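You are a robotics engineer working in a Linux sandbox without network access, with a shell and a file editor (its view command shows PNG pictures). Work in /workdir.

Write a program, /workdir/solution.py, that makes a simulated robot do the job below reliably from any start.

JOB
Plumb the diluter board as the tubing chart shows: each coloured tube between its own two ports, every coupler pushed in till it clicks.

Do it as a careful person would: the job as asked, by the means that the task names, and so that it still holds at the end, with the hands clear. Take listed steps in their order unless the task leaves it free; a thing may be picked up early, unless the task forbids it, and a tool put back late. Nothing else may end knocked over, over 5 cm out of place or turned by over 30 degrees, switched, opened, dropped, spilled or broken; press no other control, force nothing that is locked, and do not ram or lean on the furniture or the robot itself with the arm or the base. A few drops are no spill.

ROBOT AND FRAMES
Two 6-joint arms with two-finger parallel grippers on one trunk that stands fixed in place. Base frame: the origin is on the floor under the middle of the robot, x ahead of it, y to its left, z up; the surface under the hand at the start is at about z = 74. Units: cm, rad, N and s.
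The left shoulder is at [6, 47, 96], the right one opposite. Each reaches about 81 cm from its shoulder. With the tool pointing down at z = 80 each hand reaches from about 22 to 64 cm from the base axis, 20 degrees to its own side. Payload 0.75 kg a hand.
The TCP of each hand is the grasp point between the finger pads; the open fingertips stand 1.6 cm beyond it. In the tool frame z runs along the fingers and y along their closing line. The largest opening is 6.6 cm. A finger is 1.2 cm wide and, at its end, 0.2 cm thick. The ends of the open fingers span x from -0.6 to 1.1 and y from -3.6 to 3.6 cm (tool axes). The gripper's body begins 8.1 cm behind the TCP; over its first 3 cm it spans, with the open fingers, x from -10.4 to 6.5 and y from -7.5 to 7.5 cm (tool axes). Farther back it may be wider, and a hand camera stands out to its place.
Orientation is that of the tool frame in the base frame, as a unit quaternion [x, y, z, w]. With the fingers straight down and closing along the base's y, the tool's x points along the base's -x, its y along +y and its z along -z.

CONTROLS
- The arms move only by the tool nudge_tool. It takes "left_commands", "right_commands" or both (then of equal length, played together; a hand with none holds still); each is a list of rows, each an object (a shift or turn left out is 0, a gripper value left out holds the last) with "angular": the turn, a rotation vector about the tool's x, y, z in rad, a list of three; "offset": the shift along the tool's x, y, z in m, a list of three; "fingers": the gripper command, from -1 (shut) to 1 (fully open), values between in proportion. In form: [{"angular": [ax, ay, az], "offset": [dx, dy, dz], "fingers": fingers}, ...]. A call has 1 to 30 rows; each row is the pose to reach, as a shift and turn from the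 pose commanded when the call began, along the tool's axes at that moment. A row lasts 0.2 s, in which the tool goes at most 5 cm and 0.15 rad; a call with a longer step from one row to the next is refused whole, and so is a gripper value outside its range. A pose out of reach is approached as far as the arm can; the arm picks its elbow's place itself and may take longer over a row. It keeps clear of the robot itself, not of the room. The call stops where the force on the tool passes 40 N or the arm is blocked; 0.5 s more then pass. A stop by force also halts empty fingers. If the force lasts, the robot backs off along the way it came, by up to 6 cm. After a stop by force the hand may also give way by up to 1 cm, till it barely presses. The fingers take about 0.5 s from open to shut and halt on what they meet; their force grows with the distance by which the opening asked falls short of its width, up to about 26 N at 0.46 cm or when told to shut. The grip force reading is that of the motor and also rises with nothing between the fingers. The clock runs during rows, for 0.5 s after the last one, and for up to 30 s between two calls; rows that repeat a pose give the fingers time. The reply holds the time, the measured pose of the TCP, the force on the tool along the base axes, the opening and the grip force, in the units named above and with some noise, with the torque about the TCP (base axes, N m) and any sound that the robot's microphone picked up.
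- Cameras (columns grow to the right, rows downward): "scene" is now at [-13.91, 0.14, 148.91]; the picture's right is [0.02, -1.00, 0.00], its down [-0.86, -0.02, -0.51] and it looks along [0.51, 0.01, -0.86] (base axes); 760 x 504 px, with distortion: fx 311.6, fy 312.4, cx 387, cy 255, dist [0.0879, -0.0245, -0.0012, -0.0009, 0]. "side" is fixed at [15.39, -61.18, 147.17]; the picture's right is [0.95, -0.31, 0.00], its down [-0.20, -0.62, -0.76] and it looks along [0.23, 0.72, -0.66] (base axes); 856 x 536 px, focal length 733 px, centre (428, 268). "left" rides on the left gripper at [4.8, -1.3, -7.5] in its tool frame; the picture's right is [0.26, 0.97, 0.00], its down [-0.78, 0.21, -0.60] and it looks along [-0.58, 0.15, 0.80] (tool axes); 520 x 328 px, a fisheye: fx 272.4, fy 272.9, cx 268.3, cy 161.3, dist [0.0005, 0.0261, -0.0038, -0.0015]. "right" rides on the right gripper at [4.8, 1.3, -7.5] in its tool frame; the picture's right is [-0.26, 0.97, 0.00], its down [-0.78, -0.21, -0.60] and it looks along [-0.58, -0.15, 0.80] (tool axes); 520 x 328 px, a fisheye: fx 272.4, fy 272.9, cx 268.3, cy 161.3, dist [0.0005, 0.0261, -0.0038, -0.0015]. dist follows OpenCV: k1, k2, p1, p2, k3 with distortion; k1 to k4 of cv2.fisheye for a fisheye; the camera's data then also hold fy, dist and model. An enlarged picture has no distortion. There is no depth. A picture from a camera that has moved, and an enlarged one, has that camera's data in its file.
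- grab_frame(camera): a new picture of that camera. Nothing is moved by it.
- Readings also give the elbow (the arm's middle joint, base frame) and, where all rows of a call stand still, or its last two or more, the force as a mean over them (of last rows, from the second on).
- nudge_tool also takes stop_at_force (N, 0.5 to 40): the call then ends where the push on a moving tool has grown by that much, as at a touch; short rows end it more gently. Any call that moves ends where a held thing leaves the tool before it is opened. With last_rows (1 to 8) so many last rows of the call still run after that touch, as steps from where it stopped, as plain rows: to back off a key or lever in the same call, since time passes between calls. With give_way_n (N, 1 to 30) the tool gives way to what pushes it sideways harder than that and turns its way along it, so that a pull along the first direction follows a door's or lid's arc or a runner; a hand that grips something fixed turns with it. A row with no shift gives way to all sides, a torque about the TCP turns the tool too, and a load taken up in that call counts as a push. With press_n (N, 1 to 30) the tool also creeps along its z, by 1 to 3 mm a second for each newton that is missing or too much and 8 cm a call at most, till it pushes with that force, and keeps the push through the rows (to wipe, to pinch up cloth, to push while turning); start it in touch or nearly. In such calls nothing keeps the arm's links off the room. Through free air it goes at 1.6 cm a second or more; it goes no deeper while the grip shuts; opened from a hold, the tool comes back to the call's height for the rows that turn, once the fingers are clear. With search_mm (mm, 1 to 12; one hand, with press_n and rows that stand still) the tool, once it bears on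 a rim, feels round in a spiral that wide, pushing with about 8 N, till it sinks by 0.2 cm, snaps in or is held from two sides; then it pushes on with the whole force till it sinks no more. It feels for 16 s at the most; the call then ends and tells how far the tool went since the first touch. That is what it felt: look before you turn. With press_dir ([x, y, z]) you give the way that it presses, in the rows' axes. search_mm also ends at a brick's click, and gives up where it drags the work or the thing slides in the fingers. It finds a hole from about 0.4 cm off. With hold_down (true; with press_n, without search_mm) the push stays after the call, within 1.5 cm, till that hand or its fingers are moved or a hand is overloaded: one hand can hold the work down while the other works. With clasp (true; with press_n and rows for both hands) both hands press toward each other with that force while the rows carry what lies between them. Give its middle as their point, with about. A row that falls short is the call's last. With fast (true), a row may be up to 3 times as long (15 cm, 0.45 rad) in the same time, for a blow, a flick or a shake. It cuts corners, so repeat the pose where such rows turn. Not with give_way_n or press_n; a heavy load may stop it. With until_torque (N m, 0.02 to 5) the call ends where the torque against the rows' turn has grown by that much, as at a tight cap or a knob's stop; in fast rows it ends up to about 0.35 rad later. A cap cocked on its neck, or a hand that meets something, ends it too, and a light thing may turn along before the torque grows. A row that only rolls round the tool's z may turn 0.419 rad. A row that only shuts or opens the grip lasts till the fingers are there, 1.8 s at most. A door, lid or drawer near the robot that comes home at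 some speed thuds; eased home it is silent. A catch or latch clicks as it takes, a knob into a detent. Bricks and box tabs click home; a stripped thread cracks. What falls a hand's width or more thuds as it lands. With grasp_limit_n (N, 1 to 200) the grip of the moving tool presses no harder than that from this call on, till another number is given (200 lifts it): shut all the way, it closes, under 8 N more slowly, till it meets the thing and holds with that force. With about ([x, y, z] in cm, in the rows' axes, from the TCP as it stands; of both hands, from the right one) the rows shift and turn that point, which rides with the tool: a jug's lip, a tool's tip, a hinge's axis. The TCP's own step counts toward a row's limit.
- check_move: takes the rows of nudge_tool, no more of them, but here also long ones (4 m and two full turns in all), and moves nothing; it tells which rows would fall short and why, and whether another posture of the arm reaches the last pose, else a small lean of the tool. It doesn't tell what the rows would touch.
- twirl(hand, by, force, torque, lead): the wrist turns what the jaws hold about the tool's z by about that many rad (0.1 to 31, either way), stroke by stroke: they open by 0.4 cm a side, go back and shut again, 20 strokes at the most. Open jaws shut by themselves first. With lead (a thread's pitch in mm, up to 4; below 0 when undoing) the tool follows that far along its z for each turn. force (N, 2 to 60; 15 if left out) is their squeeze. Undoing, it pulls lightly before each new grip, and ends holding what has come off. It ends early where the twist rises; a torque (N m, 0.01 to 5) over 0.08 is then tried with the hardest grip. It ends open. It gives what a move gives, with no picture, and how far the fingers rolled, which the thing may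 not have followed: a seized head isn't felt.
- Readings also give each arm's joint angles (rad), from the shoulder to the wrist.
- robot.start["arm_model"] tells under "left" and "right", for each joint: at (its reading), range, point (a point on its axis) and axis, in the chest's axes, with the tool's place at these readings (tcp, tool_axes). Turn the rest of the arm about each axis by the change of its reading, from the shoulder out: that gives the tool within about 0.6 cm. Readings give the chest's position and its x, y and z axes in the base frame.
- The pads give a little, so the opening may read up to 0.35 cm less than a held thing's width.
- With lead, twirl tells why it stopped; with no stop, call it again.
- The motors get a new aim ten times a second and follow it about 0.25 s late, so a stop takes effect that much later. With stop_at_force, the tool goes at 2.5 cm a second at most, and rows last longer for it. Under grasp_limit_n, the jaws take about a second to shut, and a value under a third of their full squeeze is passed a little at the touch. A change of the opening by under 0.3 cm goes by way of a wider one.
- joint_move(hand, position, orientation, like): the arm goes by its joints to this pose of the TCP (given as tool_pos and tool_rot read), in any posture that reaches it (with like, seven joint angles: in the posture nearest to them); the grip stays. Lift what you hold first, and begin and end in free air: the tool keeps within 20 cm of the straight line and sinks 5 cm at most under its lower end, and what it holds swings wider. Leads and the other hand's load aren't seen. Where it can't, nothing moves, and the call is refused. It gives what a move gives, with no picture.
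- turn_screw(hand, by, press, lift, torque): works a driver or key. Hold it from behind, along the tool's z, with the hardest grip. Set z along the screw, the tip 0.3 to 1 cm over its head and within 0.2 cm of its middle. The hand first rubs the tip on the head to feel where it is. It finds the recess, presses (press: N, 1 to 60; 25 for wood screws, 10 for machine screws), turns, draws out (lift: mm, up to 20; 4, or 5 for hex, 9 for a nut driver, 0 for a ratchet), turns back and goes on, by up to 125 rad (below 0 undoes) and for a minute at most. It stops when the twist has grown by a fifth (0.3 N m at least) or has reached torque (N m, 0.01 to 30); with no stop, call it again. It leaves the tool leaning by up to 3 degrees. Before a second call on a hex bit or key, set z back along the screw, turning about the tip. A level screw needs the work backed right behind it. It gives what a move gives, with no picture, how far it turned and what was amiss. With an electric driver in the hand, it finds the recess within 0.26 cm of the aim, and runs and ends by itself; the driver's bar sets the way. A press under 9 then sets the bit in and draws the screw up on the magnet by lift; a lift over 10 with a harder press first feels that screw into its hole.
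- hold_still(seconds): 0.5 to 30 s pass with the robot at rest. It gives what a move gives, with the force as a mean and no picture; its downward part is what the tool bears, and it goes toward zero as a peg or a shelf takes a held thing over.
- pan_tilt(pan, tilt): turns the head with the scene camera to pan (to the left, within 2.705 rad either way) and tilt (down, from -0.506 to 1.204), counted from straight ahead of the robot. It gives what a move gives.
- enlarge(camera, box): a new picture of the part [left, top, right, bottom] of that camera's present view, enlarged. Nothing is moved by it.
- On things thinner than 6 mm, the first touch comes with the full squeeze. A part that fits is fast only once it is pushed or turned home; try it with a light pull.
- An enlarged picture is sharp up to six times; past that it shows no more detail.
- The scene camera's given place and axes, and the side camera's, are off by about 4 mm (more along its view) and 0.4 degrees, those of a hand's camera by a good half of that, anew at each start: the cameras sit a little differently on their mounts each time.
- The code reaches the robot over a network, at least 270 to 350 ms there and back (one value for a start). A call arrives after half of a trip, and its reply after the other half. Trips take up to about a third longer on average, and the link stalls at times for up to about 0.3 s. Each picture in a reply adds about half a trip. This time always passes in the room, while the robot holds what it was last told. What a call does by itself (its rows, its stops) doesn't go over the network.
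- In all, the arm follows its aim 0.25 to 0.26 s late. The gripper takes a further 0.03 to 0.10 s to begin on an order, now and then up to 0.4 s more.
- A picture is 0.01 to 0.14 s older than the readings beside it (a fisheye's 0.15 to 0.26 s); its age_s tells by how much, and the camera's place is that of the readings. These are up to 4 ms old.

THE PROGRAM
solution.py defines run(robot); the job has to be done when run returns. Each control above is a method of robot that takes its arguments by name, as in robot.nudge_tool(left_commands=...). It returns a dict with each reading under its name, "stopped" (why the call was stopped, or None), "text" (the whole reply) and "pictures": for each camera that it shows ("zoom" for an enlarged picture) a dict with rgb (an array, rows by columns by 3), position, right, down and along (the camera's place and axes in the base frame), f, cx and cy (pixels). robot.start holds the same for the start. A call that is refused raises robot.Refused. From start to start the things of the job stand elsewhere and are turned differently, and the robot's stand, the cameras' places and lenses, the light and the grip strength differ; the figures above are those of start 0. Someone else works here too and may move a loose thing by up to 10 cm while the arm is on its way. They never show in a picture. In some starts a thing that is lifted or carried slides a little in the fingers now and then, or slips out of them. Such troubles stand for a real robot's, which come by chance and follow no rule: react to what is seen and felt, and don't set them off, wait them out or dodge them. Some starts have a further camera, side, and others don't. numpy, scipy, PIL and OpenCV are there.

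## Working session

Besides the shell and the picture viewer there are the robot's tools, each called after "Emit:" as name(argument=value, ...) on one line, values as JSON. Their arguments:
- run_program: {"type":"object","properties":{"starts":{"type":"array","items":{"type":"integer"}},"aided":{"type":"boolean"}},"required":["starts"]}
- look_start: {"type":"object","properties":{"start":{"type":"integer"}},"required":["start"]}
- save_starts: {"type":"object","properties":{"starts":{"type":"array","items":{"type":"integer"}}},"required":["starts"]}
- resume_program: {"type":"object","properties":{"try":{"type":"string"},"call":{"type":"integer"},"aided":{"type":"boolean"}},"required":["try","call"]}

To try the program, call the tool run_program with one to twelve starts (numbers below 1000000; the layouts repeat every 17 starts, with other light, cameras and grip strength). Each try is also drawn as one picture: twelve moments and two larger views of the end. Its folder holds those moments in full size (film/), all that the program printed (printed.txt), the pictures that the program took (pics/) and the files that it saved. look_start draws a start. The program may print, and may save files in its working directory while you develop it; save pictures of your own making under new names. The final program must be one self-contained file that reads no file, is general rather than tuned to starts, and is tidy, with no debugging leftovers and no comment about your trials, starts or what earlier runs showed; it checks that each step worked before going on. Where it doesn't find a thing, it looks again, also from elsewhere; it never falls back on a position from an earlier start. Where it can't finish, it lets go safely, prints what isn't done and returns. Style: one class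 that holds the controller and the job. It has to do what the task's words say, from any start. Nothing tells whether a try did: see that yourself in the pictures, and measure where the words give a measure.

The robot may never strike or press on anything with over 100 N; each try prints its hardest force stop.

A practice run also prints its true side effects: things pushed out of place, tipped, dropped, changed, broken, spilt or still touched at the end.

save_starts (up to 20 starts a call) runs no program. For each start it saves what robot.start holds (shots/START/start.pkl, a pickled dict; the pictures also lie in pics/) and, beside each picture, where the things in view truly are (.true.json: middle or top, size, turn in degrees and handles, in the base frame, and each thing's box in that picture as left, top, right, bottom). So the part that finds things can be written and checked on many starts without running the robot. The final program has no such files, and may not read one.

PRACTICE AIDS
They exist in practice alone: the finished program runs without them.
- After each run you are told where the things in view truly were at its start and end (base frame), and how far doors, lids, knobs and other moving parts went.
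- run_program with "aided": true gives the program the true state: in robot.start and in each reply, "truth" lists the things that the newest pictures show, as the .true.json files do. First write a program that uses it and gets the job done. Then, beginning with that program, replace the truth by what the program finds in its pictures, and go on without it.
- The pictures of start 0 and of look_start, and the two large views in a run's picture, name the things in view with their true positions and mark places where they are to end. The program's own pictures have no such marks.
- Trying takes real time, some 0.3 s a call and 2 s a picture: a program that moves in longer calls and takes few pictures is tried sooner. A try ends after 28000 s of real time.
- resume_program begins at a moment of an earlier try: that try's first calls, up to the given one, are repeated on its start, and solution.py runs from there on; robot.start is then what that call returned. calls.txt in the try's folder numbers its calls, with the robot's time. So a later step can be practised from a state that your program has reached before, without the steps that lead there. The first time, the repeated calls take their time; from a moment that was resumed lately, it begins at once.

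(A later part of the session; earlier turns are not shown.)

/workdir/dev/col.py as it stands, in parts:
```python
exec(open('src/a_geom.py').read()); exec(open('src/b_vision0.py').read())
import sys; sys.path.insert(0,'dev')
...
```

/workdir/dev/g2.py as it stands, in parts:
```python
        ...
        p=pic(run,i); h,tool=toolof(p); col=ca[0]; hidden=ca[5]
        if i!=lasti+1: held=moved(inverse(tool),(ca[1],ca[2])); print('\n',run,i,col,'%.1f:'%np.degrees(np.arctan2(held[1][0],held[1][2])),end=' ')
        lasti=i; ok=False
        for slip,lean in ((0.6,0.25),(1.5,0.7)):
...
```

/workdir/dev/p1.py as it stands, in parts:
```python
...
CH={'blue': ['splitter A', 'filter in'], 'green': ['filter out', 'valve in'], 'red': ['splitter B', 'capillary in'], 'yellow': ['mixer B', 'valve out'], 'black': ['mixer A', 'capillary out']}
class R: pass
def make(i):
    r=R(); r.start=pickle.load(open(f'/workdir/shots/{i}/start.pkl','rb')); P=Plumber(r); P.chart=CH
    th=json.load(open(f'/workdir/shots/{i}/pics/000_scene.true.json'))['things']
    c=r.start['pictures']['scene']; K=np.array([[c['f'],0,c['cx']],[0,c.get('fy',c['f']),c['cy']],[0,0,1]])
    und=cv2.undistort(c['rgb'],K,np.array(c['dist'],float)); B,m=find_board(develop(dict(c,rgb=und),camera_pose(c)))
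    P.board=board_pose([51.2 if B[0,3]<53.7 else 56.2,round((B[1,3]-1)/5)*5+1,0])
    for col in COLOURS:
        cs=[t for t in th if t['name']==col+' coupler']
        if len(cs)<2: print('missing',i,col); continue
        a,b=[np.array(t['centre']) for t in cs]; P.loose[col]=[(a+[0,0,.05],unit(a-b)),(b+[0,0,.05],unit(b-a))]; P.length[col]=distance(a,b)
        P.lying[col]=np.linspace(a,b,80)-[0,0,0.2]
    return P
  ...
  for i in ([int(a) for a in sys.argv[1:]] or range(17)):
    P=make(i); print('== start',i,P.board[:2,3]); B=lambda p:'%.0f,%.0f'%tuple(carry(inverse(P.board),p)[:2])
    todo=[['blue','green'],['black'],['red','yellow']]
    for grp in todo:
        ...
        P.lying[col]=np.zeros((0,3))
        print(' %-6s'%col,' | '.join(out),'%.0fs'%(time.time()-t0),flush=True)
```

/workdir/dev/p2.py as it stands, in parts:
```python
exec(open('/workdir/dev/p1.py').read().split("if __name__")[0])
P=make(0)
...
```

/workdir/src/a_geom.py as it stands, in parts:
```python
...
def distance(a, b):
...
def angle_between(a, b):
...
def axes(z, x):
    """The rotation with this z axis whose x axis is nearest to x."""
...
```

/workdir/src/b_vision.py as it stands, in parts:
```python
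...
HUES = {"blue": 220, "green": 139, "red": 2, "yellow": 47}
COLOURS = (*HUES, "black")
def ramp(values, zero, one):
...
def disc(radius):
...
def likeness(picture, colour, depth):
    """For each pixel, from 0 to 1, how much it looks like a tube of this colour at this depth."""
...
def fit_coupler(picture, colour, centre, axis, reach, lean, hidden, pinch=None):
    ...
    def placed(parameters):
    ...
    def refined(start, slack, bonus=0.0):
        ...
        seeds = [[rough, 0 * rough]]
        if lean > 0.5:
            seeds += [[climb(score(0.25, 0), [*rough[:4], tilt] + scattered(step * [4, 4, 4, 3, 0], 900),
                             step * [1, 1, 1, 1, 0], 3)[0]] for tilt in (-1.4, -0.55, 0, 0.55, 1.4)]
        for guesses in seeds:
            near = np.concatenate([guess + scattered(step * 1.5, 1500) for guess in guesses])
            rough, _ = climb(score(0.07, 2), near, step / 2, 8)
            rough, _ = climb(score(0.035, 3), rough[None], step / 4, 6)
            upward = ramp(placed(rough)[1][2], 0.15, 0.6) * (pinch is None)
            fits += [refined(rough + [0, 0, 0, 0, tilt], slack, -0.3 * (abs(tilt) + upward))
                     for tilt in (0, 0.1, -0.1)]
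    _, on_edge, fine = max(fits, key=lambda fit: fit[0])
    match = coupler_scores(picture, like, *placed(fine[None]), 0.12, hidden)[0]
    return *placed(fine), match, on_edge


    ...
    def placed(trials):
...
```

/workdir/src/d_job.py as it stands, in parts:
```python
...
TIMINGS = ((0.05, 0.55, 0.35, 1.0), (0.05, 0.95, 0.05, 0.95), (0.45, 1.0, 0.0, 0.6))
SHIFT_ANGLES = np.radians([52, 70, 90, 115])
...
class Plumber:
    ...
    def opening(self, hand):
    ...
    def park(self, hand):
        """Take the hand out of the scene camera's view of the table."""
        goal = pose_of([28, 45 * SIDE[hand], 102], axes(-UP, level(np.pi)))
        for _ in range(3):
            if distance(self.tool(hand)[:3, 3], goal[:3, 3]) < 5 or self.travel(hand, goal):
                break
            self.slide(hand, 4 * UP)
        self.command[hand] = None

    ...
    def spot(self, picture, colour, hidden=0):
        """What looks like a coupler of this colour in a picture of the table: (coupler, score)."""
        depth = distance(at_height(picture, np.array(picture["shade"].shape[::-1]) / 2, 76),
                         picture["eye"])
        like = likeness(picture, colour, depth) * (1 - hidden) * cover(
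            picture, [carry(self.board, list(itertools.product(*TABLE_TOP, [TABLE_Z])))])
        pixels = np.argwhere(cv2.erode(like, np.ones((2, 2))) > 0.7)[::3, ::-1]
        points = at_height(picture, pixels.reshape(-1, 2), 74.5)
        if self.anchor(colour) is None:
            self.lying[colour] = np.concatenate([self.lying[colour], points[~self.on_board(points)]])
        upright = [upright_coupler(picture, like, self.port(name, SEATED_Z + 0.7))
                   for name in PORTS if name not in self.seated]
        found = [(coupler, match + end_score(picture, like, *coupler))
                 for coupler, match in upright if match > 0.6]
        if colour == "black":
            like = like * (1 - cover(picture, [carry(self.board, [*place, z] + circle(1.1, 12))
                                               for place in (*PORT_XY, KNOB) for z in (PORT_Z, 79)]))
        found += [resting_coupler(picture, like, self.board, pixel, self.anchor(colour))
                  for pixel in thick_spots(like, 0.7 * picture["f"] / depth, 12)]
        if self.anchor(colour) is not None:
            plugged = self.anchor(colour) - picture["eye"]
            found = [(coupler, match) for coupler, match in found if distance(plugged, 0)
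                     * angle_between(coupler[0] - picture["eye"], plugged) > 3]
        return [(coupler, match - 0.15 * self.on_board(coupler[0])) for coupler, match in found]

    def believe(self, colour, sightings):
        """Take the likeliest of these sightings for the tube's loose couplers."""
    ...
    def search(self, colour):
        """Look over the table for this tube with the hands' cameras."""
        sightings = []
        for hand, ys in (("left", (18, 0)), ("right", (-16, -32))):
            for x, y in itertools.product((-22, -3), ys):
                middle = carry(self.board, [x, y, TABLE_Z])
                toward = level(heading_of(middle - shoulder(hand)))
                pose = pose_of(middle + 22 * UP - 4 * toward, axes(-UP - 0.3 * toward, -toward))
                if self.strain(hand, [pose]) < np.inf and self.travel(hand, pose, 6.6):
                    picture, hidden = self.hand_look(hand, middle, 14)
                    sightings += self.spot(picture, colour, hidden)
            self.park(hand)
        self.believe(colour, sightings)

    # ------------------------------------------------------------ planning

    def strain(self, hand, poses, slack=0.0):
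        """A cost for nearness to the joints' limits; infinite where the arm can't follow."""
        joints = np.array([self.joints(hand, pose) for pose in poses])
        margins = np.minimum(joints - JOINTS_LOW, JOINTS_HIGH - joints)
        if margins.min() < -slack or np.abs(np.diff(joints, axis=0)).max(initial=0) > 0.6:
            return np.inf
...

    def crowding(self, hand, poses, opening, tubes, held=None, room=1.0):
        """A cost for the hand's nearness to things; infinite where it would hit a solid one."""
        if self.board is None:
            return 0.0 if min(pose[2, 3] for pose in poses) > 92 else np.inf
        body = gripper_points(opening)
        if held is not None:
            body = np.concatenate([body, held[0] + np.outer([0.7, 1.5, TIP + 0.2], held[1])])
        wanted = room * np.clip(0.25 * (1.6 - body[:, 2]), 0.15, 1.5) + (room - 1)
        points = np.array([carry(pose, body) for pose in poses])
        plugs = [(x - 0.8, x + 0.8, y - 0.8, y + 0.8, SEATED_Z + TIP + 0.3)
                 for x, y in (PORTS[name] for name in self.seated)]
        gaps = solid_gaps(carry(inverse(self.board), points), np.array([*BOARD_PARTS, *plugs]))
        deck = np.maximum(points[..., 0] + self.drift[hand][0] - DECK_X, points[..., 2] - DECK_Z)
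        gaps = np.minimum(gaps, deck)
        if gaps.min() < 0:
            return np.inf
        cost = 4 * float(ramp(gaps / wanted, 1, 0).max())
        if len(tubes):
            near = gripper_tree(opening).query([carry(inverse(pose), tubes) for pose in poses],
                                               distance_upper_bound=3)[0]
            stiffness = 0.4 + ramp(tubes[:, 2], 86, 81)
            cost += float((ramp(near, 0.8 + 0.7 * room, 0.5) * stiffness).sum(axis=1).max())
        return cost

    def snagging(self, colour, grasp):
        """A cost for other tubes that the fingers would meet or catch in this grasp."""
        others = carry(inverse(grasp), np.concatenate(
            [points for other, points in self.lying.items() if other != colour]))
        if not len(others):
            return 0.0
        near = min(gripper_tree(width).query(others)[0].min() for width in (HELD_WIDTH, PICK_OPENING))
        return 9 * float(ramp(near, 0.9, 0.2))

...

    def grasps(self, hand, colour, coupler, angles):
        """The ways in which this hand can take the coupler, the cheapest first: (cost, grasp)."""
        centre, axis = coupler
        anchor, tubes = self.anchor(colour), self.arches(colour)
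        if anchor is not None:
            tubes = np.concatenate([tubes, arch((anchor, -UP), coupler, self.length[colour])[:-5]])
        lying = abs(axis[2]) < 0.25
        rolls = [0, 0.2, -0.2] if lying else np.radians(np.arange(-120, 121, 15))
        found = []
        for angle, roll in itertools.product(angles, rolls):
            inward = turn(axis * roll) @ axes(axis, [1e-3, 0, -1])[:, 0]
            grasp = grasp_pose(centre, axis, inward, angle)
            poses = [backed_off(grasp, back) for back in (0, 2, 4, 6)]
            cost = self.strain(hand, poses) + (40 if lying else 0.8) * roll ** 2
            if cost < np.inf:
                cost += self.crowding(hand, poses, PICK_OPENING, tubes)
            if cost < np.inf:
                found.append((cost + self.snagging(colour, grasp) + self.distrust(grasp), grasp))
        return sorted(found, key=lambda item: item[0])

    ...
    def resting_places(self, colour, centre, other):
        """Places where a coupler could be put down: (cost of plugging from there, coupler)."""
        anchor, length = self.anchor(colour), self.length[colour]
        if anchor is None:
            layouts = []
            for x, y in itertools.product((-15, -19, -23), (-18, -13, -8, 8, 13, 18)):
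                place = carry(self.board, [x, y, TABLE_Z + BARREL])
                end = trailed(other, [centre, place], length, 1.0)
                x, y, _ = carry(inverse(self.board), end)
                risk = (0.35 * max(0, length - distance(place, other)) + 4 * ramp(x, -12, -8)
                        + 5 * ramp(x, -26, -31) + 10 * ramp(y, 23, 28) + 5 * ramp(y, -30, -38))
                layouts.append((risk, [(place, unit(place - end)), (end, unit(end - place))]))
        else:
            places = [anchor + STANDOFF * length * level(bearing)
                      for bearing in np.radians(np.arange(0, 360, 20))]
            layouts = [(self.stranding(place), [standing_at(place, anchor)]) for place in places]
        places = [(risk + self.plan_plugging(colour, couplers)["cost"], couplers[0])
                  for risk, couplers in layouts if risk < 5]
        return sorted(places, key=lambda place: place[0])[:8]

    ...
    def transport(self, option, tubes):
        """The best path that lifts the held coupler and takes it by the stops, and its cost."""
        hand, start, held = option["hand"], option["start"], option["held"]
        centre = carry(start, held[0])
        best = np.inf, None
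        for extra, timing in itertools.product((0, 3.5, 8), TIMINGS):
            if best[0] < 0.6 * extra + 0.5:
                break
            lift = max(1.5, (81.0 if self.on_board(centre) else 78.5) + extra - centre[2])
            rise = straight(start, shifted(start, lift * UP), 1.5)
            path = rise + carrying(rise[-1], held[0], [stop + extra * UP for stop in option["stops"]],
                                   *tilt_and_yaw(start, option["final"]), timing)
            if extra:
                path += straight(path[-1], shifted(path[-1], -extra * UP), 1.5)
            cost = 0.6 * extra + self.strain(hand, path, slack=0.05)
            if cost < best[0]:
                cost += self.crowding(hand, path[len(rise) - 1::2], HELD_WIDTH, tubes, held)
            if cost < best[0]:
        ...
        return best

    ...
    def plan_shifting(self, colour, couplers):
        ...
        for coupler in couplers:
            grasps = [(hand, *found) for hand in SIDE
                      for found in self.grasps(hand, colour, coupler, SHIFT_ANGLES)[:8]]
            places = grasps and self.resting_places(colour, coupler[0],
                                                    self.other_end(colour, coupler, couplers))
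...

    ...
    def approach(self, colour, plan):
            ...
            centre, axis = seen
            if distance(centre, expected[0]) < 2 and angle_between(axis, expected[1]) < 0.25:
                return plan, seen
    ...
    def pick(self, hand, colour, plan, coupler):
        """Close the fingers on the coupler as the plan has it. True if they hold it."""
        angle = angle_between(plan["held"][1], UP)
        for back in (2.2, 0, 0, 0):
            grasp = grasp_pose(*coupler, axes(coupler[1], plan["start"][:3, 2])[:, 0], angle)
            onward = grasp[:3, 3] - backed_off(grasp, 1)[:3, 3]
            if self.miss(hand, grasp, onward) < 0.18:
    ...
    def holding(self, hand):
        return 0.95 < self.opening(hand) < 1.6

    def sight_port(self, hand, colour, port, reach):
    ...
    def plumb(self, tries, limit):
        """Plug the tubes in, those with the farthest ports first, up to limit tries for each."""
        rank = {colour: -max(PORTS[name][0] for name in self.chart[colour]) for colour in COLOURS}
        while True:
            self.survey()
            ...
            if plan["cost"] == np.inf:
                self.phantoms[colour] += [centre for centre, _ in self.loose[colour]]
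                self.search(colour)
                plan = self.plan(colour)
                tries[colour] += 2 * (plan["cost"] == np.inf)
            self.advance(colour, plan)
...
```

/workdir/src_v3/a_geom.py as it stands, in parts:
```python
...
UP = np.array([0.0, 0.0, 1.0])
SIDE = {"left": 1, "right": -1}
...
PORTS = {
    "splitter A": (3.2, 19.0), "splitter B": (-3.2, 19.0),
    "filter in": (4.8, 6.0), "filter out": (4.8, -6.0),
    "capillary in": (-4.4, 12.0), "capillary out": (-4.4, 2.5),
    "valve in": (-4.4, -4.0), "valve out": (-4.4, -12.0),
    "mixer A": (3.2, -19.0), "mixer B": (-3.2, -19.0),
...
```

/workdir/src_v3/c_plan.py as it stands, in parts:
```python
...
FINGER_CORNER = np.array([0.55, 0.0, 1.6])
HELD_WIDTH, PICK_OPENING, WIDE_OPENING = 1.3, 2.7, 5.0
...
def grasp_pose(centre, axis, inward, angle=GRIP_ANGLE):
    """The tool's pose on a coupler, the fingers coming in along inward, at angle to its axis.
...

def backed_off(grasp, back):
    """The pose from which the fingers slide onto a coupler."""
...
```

```bash
cd /workdir; cat > dev/ed.py <<'E'
def sub(f,a,b):
    s=open(f).read(); assert s.count(a)==1,(f,s.count(a),a); open(f,'w').write(s.replace(a,b))
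G,V,C,J=['/workdir/src/%s.py'%n for n in('a_geom','b_vision','c_plan','d_job')]
E
python - <<'E'
exec(open('dev/ed.py').read())
sub(V,'''            upward = ramp(placed(rough)[1][2], 0.15, 0.6) * (pinch is None)
            fits += [refined(rough + [0, 0, 0, 0, tilt], slack, -0.3 * (abs(tilt) + upward))
                     for tilt in (0, 0.1, -0.1)]
''','''            found = placed(rough)[1]
            oddness = (ramp(found[2], 0.15, 0.6) + angle_between(found, axis) / 3) * (pinch is None)
            fits += [refined(rough + [0, 0, 0, 0, tilt], slack, -0.3 * (abs(tilt) + oddness))
                     for tilt in (0, 0.1, -0.1)]
''')
sub(J,'''        pixels = np.argwhere(cv2.erode(like, np.ones((2, 2))) > 0.7)[::3, ::-1]
''','''        others = np.max([likeness(picture, other, depth) for other in HUES if other != colour], axis=0)
        clear = cv2.erode(like, np.ones((2, 2))) * (cv2.dilate(others, disc(4)) < 0.3)
        pixels = np.argwhere(clear > 0.7)[::3, ::-1]
''')
sub(J,'''    def crowding(self, hand, poses, opening, tubes, held=None, room=1.0):
        """A cost for the hand's nearness to things; infinite where it would hit a solid one."""
''','''    def crowding(self, hand, poses, opening, tubes, held=None, room=1.0):
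        """A cost for the hand's nearness to things; infinite where it would hit a solid one.

        Along a path, as against a few poses on the spot, each touch of a tube adds up."""
''')
sub(J,'''            cost += float((ramp(near, 0.8 + 0.7 * room, 0.5) * stiffness).sum(axis=1).max())
''','''            touches = (ramp(near, 0.8 + 0.7 * room, 0.5) * stiffness).sum(axis=1)
            cost += float(touches.max() + 0.7 * touches.sum() * (len(poses) > 4))
''')
sub(J,'''itertools.product((0, 3.5, 8), TIMINGS)''','''itertools.product((0, 3.5, 8, 12), TIMINGS)''')
sub(J,'''(-15, -19, -23), (-18, -13, -8, 8, 13, 18)):''','''(-15, -19, -23), (-31, -25, -18, -13, -8, 8, 13, 18, 22)):''')
sub(J,'''        rank = {colour: -max(PORTS[name][0] for name in self.chart[colour]) for colour in COLOURS}
''','''        rank = {colour: -sum(PORTS[name][0] for name in self.chart[colour]) for colour in COLOURS}
''')
# grip by the tube
sub(C,'''HELD_WIDTH, PICK''','''NECK = 3.4                      # from a coupler's centre to where its tube can be gripped instead
HELD_WIDTH, PICK''')
sub(C,'''def backed_off(''','''def neck_of(held):
    """How far behind the usual place the fingers have this coupler."""
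    return float((held[0] - FINGER_CORNER) @ held[1]) - 0.15


def backed_off(''')
sub(J,'''    def grasps(self, hand, colour, coupler, angles):''','''    def grasps(self, hand, colour, coupler, angles, neck=0.0):''')
sub(J,'''            grasp = grasp_pose(centre, axis, inward, angle)
            poses = [backed_off(grasp, back) for back in (0, 2, 4, 6)]
            cost = self.strain(hand, poses) + (40 if lying else 0.8) * roll ** 2
''','''            grasp = grasp_pose(centre - neck * axis, axis, inward, angle)
            poses = [backed_off(grasp, back) for back in (0, 2, 4, 6)]
            cost = self.strain(hand, poses) + (40 if lying else 0.8) * roll ** 2 + neck
''')
sub(J,'''            grasps = [(hand, *found) for hand in SIDE
                      for found in self.grasps(hand, colour, coupler, SHIFT_ANGLES)[:8]]
''','''            grasps = [(hand, *found) for hand, neck in itertools.product(SIDE, (0, NECK))
                      for found in self.grasps(hand, colour, coupler, SHIFT_ANGLES, neck)[:8]]
''')
sub(J,'''        angle = angle_between(plan["held"][1], UP)
        for back in (2.2, 0, 0, 0):
            grasp = grasp_pose(*coupler, axes(coupler[1], plan["start"][:3, 2])[:, 0], angle)
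''','''        angle, neck = angle_between(plan["held"][1], UP), neck_of(plan["held"])
        for back in (2.2, 0, 0, 0):
            centre, axis = coupler
            grasp = grasp_pose(centre - neck * axis, axis, axes(axis, plan["start"][:3, 2])[:, 0], angle)
''')
sub(J,'''        return 0.95 < self.opening(hand) < 1.6
''','''        return (0.15 if neck_of(self.held) > NECK - 1 else 0.95) < self.opening(hand) < 1.6
''')
# search keeps every sighting
sub(J,'''        """Look over the table for this tube with the hands' cameras."""
''','''        """Look over the table for this tube with the hands' cameras, and plan from what they see."""
''')
sub(J,'''            self.park(hand)
        self.believe(colour, sightings)
''','''            self.park(hand)
        for _ in range(3):
            self.believe(colour, sightings)
            plan = self.plan(colour)
            if plan["cost"] < np.inf:
                break
            sightings = [(coupler, match) for coupler, match in sightings
                         if all(distance(coupler[0], centre) > 3 for centre, _ in self.loose[colour])]
        return plan
''')
sub(J,'''                self.phantoms[colour] += [centre for centre, _ in self.loose[colour]]
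                self.search(colour)
                plan = self.plan(colour)
''','''                plan = self.search(colour)
''')
sub(J,'''        for _ in range(3):
            if plan["cost"] == np.inf:
                return None
''','''        for lean in (0.25, 0.25, 0.45):
            if plan["cost"] == np.inf:
                return None
''')
sub(J,'''angle_between(axis, expected[1]) < 0.25:''','''angle_between(axis, expected[1]) < lean:''')
E
sed -i "s/todo=\[\['blue','green'\],\['black'\],\['red','yellow'\]\]/todo=[['blue'],['green'],['black'],['red','yellow']]/" dev/p1.py
python - <<'E'
s=open('/workdir/dev/p1.py').read()
s=s.replace("a,b=[np.array(t['centre']) for t in cs];","a,b=[np.array(t['centre'])+OFF for t in cs];").replace("class R: pass","class R: pass\nimport os\nOFF=np.array(eval(os.environ.get('OFF','0,0,0')))")
s=s.replace("print(' %-6s'%col,' | '.join(out),'%.0fs'%(time.time()-t0),flush=True)","print(' %s:'%col[:3],'|'.join(out).replace('SHIFT ','S'),end='',flush=True)").replace("print('== start',i,P.board[:2,3]);","print('\\n==',i,P.board[:2,3].round(),end='');")
open('/workdir/dev/p1.py','w').write(s)
E
(OFF=0.4,0,0 python dev/p1.py 0 1 2 3 4 5 6 7 8 > /tmp/a.txt &  OFF=0.4,0,0 python dev/p1.py 9 10 11 12 13 14 15 16 > /tmp/b.txt; wait); cat /tmp/a.txt /tmp/b.txt
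```

```text
== 0 [51.  6.] blu: 2.9 l -23,13>SA h-90|1.2 l -14,10>FI h10 gre: 5.4 l -17,23>VI h-90|3.5 r -17,-16>FO h80 bla: 5.8 l -25,25>CO h-80|1.4 r -24,-13>MA h80 yel: S8.7 r a115 -11,-8>-15,-31|2.6 r -15,-31>MB h100|1.0 r -13,-8>VO h0 red: S5.1 l a90 -15,1>-19,18|2.1 l -19,18>SB h-110|0.4 l -15,8>CI h30
== 1 [56.  1.] blu: 5.7 l -23,13>SA h-70|3.1 l -14,10>FI h0 gre: 6.7 l -18,18>VI h-80|3.5 r -16,-17>FO h70 bla: 2.0 r -24,-26>MA h70|2.3 l -17,-4>CO h-80 yel: S6.0 r a115 -13,-2>-15,-31|2.0 r -15,-31>MB h90|0.5 r -14,-9>VO h-10 red: S5.4 l a115 -17,5>-15,22|2.4 l -15,22>SB h-90|0.6 l -14,7>CI h10
== 2 [51. -4.] blu: 6.7 r -23,-21>FI h80|1.0 l -14,9>SA h0 gre: S9.0 l a70 -20,16>-23,18|6.4 r -18,-9>VI h100|6.7 r -18,8>FO h70 bla: 4.1 l -22,25>CO h-80|1.3 r -24,-13>MA h80 yel: S7.5 r a90 -10,-9>-23,-18|2.0 r -23,-18>MB h100|0.4 r -14,-7>VO h-30 red: S6.3 l a90 -15,7>-23,22|2.2 l -23,22>SB h-100|0.7 l -15,8>CI h10
== 3 [56.  1.] blu: S6.2 l a90 -22,10>-23,22|3.3 l -23,22>SA h-70|3.2 l -15,11>FI h0 gre: 6.1 l -17,23>VI h-80|3.5 r -15,-18>FO h70 bla: 4.2 r -27,-13>MA h70|1.9 l -14,-2>CO h-10 yel: S4.8 r a90 -19,-16>-15,-31|1.8 r -15,-31>MB h90|0.5 r -14,-9>VO h-10 red: S7.8 l a115 -14,-2>-15,22|3.2 l -15,22>SB h-90|0.5 l -14,7>CI h10
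== 4 [51.  1.] blu: 10.6 r -20,-19>FI h70|1.6 l -15,9>SA h0 gre: 5.0 l -23,18>VI h-90|2.3 r -15,-18>FO h80 bla: S7.2 r a90 -28,-21>-15,-25|1.7 r -15,-25>MA h80|1.0 l -17,-5>CO h-80 red: S4.8 l a90 -15,6>-15,22|1.8 l -15,22>SB h-110|0.5 l -14,7>CI h20 yel: S7.8 r a115 -12,-5>-19,-31|2.0 r -19,-31>MB h100|0.4 r -14,-9>VO h-20
== 5 [56.  1.] blu: S9.5 l a90 -23,3>-23,18|6.5 l -23,18>SA h-70|3.1 l -14,9>FI h0 gre: 6.0 l -20,23>VI h-80|3.5 r -16,-17>FO h70 bla: 2.2 r -27,-18>MA h70|1.9 l -14,-1>CO h-10 yel: S8.0 r a115 -11,-4>-15,-31|2.1 r -15,-31>MB h90|0.5 r -14,-9>VO h-10 red: S5.9 l a90 -15,7>-19,22|2.2 l -19,22>SB h-90|0.6 l -14,7>CI h10
== 6 [51.  6.] blu: 3.9 l -25,10>SA h-90|1.2 l -14,10>FI h10 gre: 4.7 l -18,23>VI h-90|3.4 r -16,-17>FO h80 bla: S8.3 l a90 -29,11>-15,22|2.9 l -15,22>CO h-80|1.4 r -24,-13>MA h80 red: S6.8 r a90 -14,-18>-23,-18|4.0 l -15,6>SB h-110|0.4 l -15,7>CI h30 yel: S8.9 r a115 -12,-2>-15,-31|2.4 r -15,-31>MB h100|0.9 r -14,-9>VO h0
== 7 [51.  1.] blu: 12.3 r -12,-29>FI h70|1.4 l -13,7>SA h0 gre: 6.4 l -12,23>VI h-90|3.4 r -21,-10>FO h80 bla: 6.3 r -26,-20>MA h80|0.6 l -14,-2>CO h-80 yel: 10.7 l -19,23>VO h-30|1.0 r -16,-19>MB h70 red: S5.6 l a90 -15,2>-19,22|1.6 l -19,22>SB h-110|0.5 l -14,7>CI h20
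== 8 [56. -4.] blu: S7.5 l a90 -23,6>-23,22|4.1 l -23,22>SA h-70|4.4 l -14,10>FI h-10 gre: S8.0 r a90 -19,-2>-15,-25|4.7 r -15,-25>VI h80|S8.7 l a52 -14,11>-21,2|5.5 r -21,2>FO h70 bla: 1.9 r -28,-22>MA h70|1.2 r -15,-2>CO h10 yel: S8.6 r a70 -10,-8>-15,-25|1.7 r -15,-25>MB h90|0.4 r -14,-9>VO h-20 red: S7.1 l a90 -19,8>-23,22|3.6 l -23,22>SB h-90|0.7 l -14,7>CI h0
== 9 [56.  6.] blu: 5.4 l -24,8>SA h-70|2.1 l -14,10>FI h10 gre: 5.6 l -18,18>VI h-80|6.1 r -16,-17>FO h60 bla: 2.9 l -27,19>CO h-80|1.4 r -23,-13>MA h70 yel: S13.4 r a115 -10,-9>-15,-31|3.0 r -15,-31>MB h80|1.4 r -14,-9>VO h0 red: S5.5 l a90 -16,2>-23,18|2.1 l -23,18>SB h-90|0.4 l -14,7>CI h30
== 10 [56.  1.] blu: 4.1 l -23,16>SA h-70|3.2 l -14,11>FI h0 gre: 6.3 l -15,23>VI h-80|3.5 r -16,-17>FO h70 bla: 2.0 r -28,-22>MA h70|2.1 l -15,-2>CO h-80 yel: S6.1 r a90 -11,-11>-23,-25|2.0 r -23,-25>MB h90|0.9 r -14,-7>VO h-10 red: S6.0 l a115 -15,4>-15,22|2.9 l -15,22>SB h-90|0.5 l -15,8>CI h10
== 11 [56.  1.] blu: S6.0 l a90 -23,4>-23,22|3.0 l -23,22>SA h-70|3.1 l -14,10>FI h0 gre: 8.3 l -21,14>VI h-80|3.7 r -18,-15>FO h70 bla: 5.0 r -17,-30>MA h70|1.8 l -11,1>CO h-80 yel: S11.3 r a115 -10,-9>-15,-31|2.0 r -15,-31>MB h90|0.6 r -14,-9>VO h-10 red: S5.8 l a115 -15,3>-15,22|2.6 l -15,22>SB h-90|0.6 l -14,7>CI h10
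== 12 [56.  1.] blu: 6.6 l -23,12>SA h-70|3.1 l -14,10>FI h0 gre: 7.2 l -19,16>VI h-80|3.5 r -16,-17>FO h70 bla: 2.1 r -26,-28>MA h70|2.5 l -17,-5>CO h-80 yel: S6.0 r a115 -11,-6>-15,-31|2.0 r -15,-31>MB h90|0.5 r -14,-9>VO h-10 red: S7.9 l a115 -15,-0>-19,22|2.7 l -19,22>SB h-90|0.5 l -15,8>CI h10
== 13 [51. -9.] blu: 7.7 r -25,-21>FI h80|0.9 l -14,9>SA h0 gre: 9.0 r -20,-3>VI h90|7.5 r -15,10>FO h80 bla: 1.8 r -17,-28>MA h90|0.7 r -18,-6>CO h0 red: S7.6 l a90 -16,12>-23,22|4.3 l -23,22>SB h-100|1.1 l -15,8>CI h-0 yel: S7.9 r a70 -10,11>-23,13|2.0 r -11,-9>MB h110|0.4 r -15,-7>VO h-30
== 14 [51. -4.] blu: 6.6 r -23,-19>FI h80|1.1 l -14,10>SA h0 gre: 7.1 l -18,22>VI h-90|1.8 r -17,-16>FO h80 bla: 7.1 r -26,-20>MA h90|1.0 r -15,-2>CO h10 yel: 6.1 r -10,-16>MB h110|0.4 r -16,-9>VO h-30 red: S5.1 l a90 -16,12>-23,22|2.2 l -23,22>SB h-100|0.6 l -15,8>CI h10
== 15 [56.  1.] blu: S8.8 l a70 -24,7>-23,22|3.1 l -23,22>SA h-70|3.1 l -14,10>FI h-0 gre: 6.9 l -20,17>VI h-80|3.5 r -16,-18>FO h70 bla: 2.1 r -28,-20>MA h70|1.9 l -14,-1>CO h-10 yel: S11.8 r a115 -10,-0>-15,-31|2.0 r -15,-31>MB h90|0.5 r -14,-9>VO h-10 red: S5.5 l a90 -15,8>-19,22|2.2 l -19,22>SB h-90|0.6 l -14,7>CI h10
== 16 [51. -4.] blu: 6.7 r -23,-25>FI h80|0.9 l -14,10>SA h0 gre: 6.8 l -22,20>VI h-90|1.8 r -16,-18>FO h80 bla: 6.5 r -26,-19>MA h90|1.1 r -14,-2>CO h10 red: S5.8 l a90 -17,7>-23,22|2.2 l -23,22>SB h-100|1.0 l -14,7>CI h10 yel: S6.2 r a115 -12,-5>-15,-31|2.1 r -15,-31>MB h100|0.4 r -14,-9>VO h-30
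```

```bash
cd /workdir && wc -l src/*.py dev/tail.py && cat dev/build.sh && cat src/a_geom.py
```

```text
  188 src/a_geom.py
  462 src/b_vision.py
  154 src/c_plan.py
  805 src/d_job.py
  126 dev/tail.py
 1735 total
#!/bin/bash
# build.sh [extra]  -> dev build;  build.sh final -> clean build
cd /workdir
if [ "$1" = final ]; then cat src/*.py > solution.py; else cat src/*.py dev/tail.py $1 > solution.py; fi
python -m py_compile solution.py && wc -l solution.py
"""Plumb the diluter board as its tubing chart shows.

Lengths are in cm and angles in rad. A pose is a 4 x 4 matrix in the base frame. A coupler is
a pair (centre, axis), its axis pointing from the tube to the steel stem.
"""
import contextlib
import functools
import itertools

import cv2
import numpy as np
from scipy.optimize import linear_sum_assignment
from scipy.spatial import cKDTree
from scipy.spatial.distance import cdist
from scipy.spatial.transform import Rotation

UP = np.array([0.0, 0.0, 1.0])
SIDE = {"left": 1, "right": -1}
TABLE_Z = 74.0

# The board, in its own frame (x away from the robot, y to the left, z as in the base frame).
PORTS = {
    "splitter A": (3.2, 19.0), "splitter B": (-3.2, 19.0),
    "filter in": (4.8, 6.0), "filter out": (4.8, -6.0),
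    "capillary in": (-4.4, 12.0), "capillary out": (-4.4, 2.5),
    "valve in": (-4.4, -4.0), "valve out": (-4.4, -12.0),
    "mixer A": (3.2, -19.0), "mixer B": (-3.2, -19.0),
}
PORT_XY = np.array(list(PORTS.values()))
PLATE_Z, PORT_Z = 75.2, 78.1
RING_RADIUS, RING_HEIGHT, HOLE_RIM = 0.83, 0.04, 0.41


# ---------------------------------------------------------------- geometry

def unit(vector):
    vector = np.asarray(vector, float)
    return vector / np.linalg.norm(vector, axis=-1, keepdims=True)


def distance(a, b):
    return float(np.linalg.norm(np.subtract(a, b)))


def angle_between(a, b):
    return float(np.arccos(np.clip(unit(a) @ unit(b), -1, 1)))


def level(heading):
    return np.array([np.cos(heading), np.sin(heading), 0.0])


def heading_of(vector):
    return float(np.arctan2(vector[1], vector[0]))


def wrapped(angle):
    return (angle + np.pi) % (2 * np.pi) - np.pi


def turn(rotvec):
    return cv2.Rodrigues(np.asarray(rotvec, float))[0]


def rotvec_of(pose):
    return Rotation.from_matrix(pose[:3, :3]).as_rotvec()


def axes(z, x):
    """The rotation with this z axis whose x axis is nearest to x."""
    z = unit(z)
    x = unit(x - z * np.dot(x, z))
    return np.column_stack([x, np.cross(z, x), z])


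def pose_of(position, rotation):
    pose = np.eye(4)
    pose[:3, :3], pose[:3, 3] = rotation, position
    return pose


def shifted(pose, shift):
    return pose_of(pose[:3, 3] + shift, pose[:3, :3])


def inverse(pose):
    return pose_of(-pose[:3, :3].T @ pose[:3, 3], pose[:3, :3].T)


def carry(pose, points):
    return np.asarray(points, float) @ pose[:3, :3].T + pose[:3, 3]


def straight(start, end, stride=3.0, swing=0.1):
    """Evenly spaced poses from start (left out) to end."""
    shift, spin = end[:3, 3] - start[:3, 3], rotvec_of(inverse(start) @ end)
    count = int(max(np.linalg.norm(shift) / stride, np.linalg.norm(spin) / swing)) + 1
    return [pose_of(start[:3, 3] + shift * part, start[:3, :3] @ turn(spin * part))
            for part in np.arange(1, count + 1) / count]


# ---------------------------------------------------------------- the arms

UPPER_ARM, FOREARM, HAND = np.hypot(30, 6), 30.0, 20.0
ELBOW_OFFSET = np.arctan2(6, 30)
FLANGE = np.array([[0.0, 0, 1], [0, 1, 0], [-1, 0, 0]])
JOINTS_LOW = np.array([-2.9, -1.7, 0.15, -2.85, 0.25, -2.9])
JOINTS_HIGH = np.array([2.9, 1.17, 2.95, 2.85, 2.1, 2.9])
STIFFNESS = np.array([8e3, 21e3, 16e3, 13e3, 17e3, 2e3])        # N cm per rad
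PLAY = np.array([0.002, 0.013, 0.006, 0.006, 0.004, 0.002])     # each joint's lag from friction
MOST_TRIM = np.array([0.015, 0.012, 0.015, 0.02, 0.015, 0.03])


def shoulder(hand):
    return np.array([6.0, 47.0 * SIDE[hand], 96.0])


def tool_at(hand, joints):
    """Forward kinematics."""
    sign = -SIDE[hand]
    swivel = turn([0, 0, sign * joints[0]])
    elbow = shoulder(hand) + swivel @ turn([0, joints[1] + ELBOW_OFFSET, 0]) @ UP * UPPER_ARM
    forearm = swivel @ turn([0, joints[1] + joints[2] - np.pi / 2, 0])
    flange = (forearm @ turn([sign * joints[3], 0, 0]) @ turn([0, joints[4], 0])
              @ turn([sign * joints[5], 0, 0]))
    return pose_of(elbow + forearm[:, 0] * FOREARM + flange[:, 0] * HAND, flange @ FLANGE)


def joints_for(hand, pose):
    """Inverse kinematics, elbow up and wrist unflipped; beyond reach the arm is stretched."""
    sign = -SIDE[hand]
    wrist = pose[:3, 3] - pose[:3, 2] * HAND - shoulder(hand)
    span = np.linalg.norm(wrist)
    swivel, rise = heading_of(wrist), np.arcsin(wrist[2] / span)
    difference = UPPER_ARM ** 2 - FOREARM ** 2
    upper = rise + np.arccos(np.clip((span ** 2 + difference) / (2 * UPPER_ARM * span), -1, 1))
    fore = np.arccos(np.clip((span ** 2 - difference) / (2 * FOREARM * span), -1, 1)) - rise
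    lift = np.pi / 2 - upper - ELBOW_OFFSET
    rest = (turn([0, 0, swivel]) @ turn([0, fore, 0])).T @ pose[:3, :3] @ FLANGE.T
    return np.array([sign * swivel, lift, fore + np.pi / 2 - lift,
                     sign * np.arctan2(rest[1, 0], -rest[2, 0]),
                     np.arccos(np.clip(rest[0, 0], -1, 1)),
                     sign * np.arctan2(rest[0, 1], rest[0, 2])])


def sag(hand, joints):
    """How far each joint gives under the arm's weight."""
    reach = distance(tool_at(hand, joints)[:2, 3], shoulder(hand)[:2])
    return np.array([0, 0.00047 * (reach - 9), 0.0063, 0, 0, 0])


def yielding(hand, joints, point, forces):
    """How far the soft joints must be led to make a point of the tool bear with these forces."""
    levers = [carry(tool_at(hand, joints + nudge), point) - carry(tool_at(hand, joints), point)
              for nudge in np.eye(6) * 1e-4]
    return np.asarray(forces) @ np.transpose(levers) * 1e4 / STIFFNESS


# ---------------------------------------------------------------- cameras

def camera_pose(picture):
    left, _, right = np.linalg.svd(
        np.column_stack([picture["right"], picture["down"], picture["along"]]))
    return pose_of(picture["position"], left @ right)


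def project(picture, points):
    """Pixels of base-frame points, as the picture would show them without distortion."""
    local = carry(picture["view"], points)
    depth = np.maximum(local[..., 2:], 0.1)
    return local[..., :2] / depth * picture["f"] + [picture["cx"], picture["cy"]]


def sight(picture, pixels):
    """Unit directions, in the base frame, in which the camera sees these pixels."""
    flat = (np.asarray(pixels, float) - [picture["cx"], picture["cy"]]) / picture["f"]
    local = np.concatenate([flat, np.ones_like(flat[..., :1])], axis=-1)
    return unit(local @ picture["view"][:3, :3])


def at_height(picture, pixels, z):
    rays = sight(picture, pixels)
    return picture["eye"] + rays * (z - picture["eye"][2]) / rays[..., 2:]


def sample(image, pixels):
    return cv2.remap(image, pixels.astype(np.float32), None, cv2.INTER_LINEAR,
                     borderMode=cv2.BORDER_REPLICATE)
```

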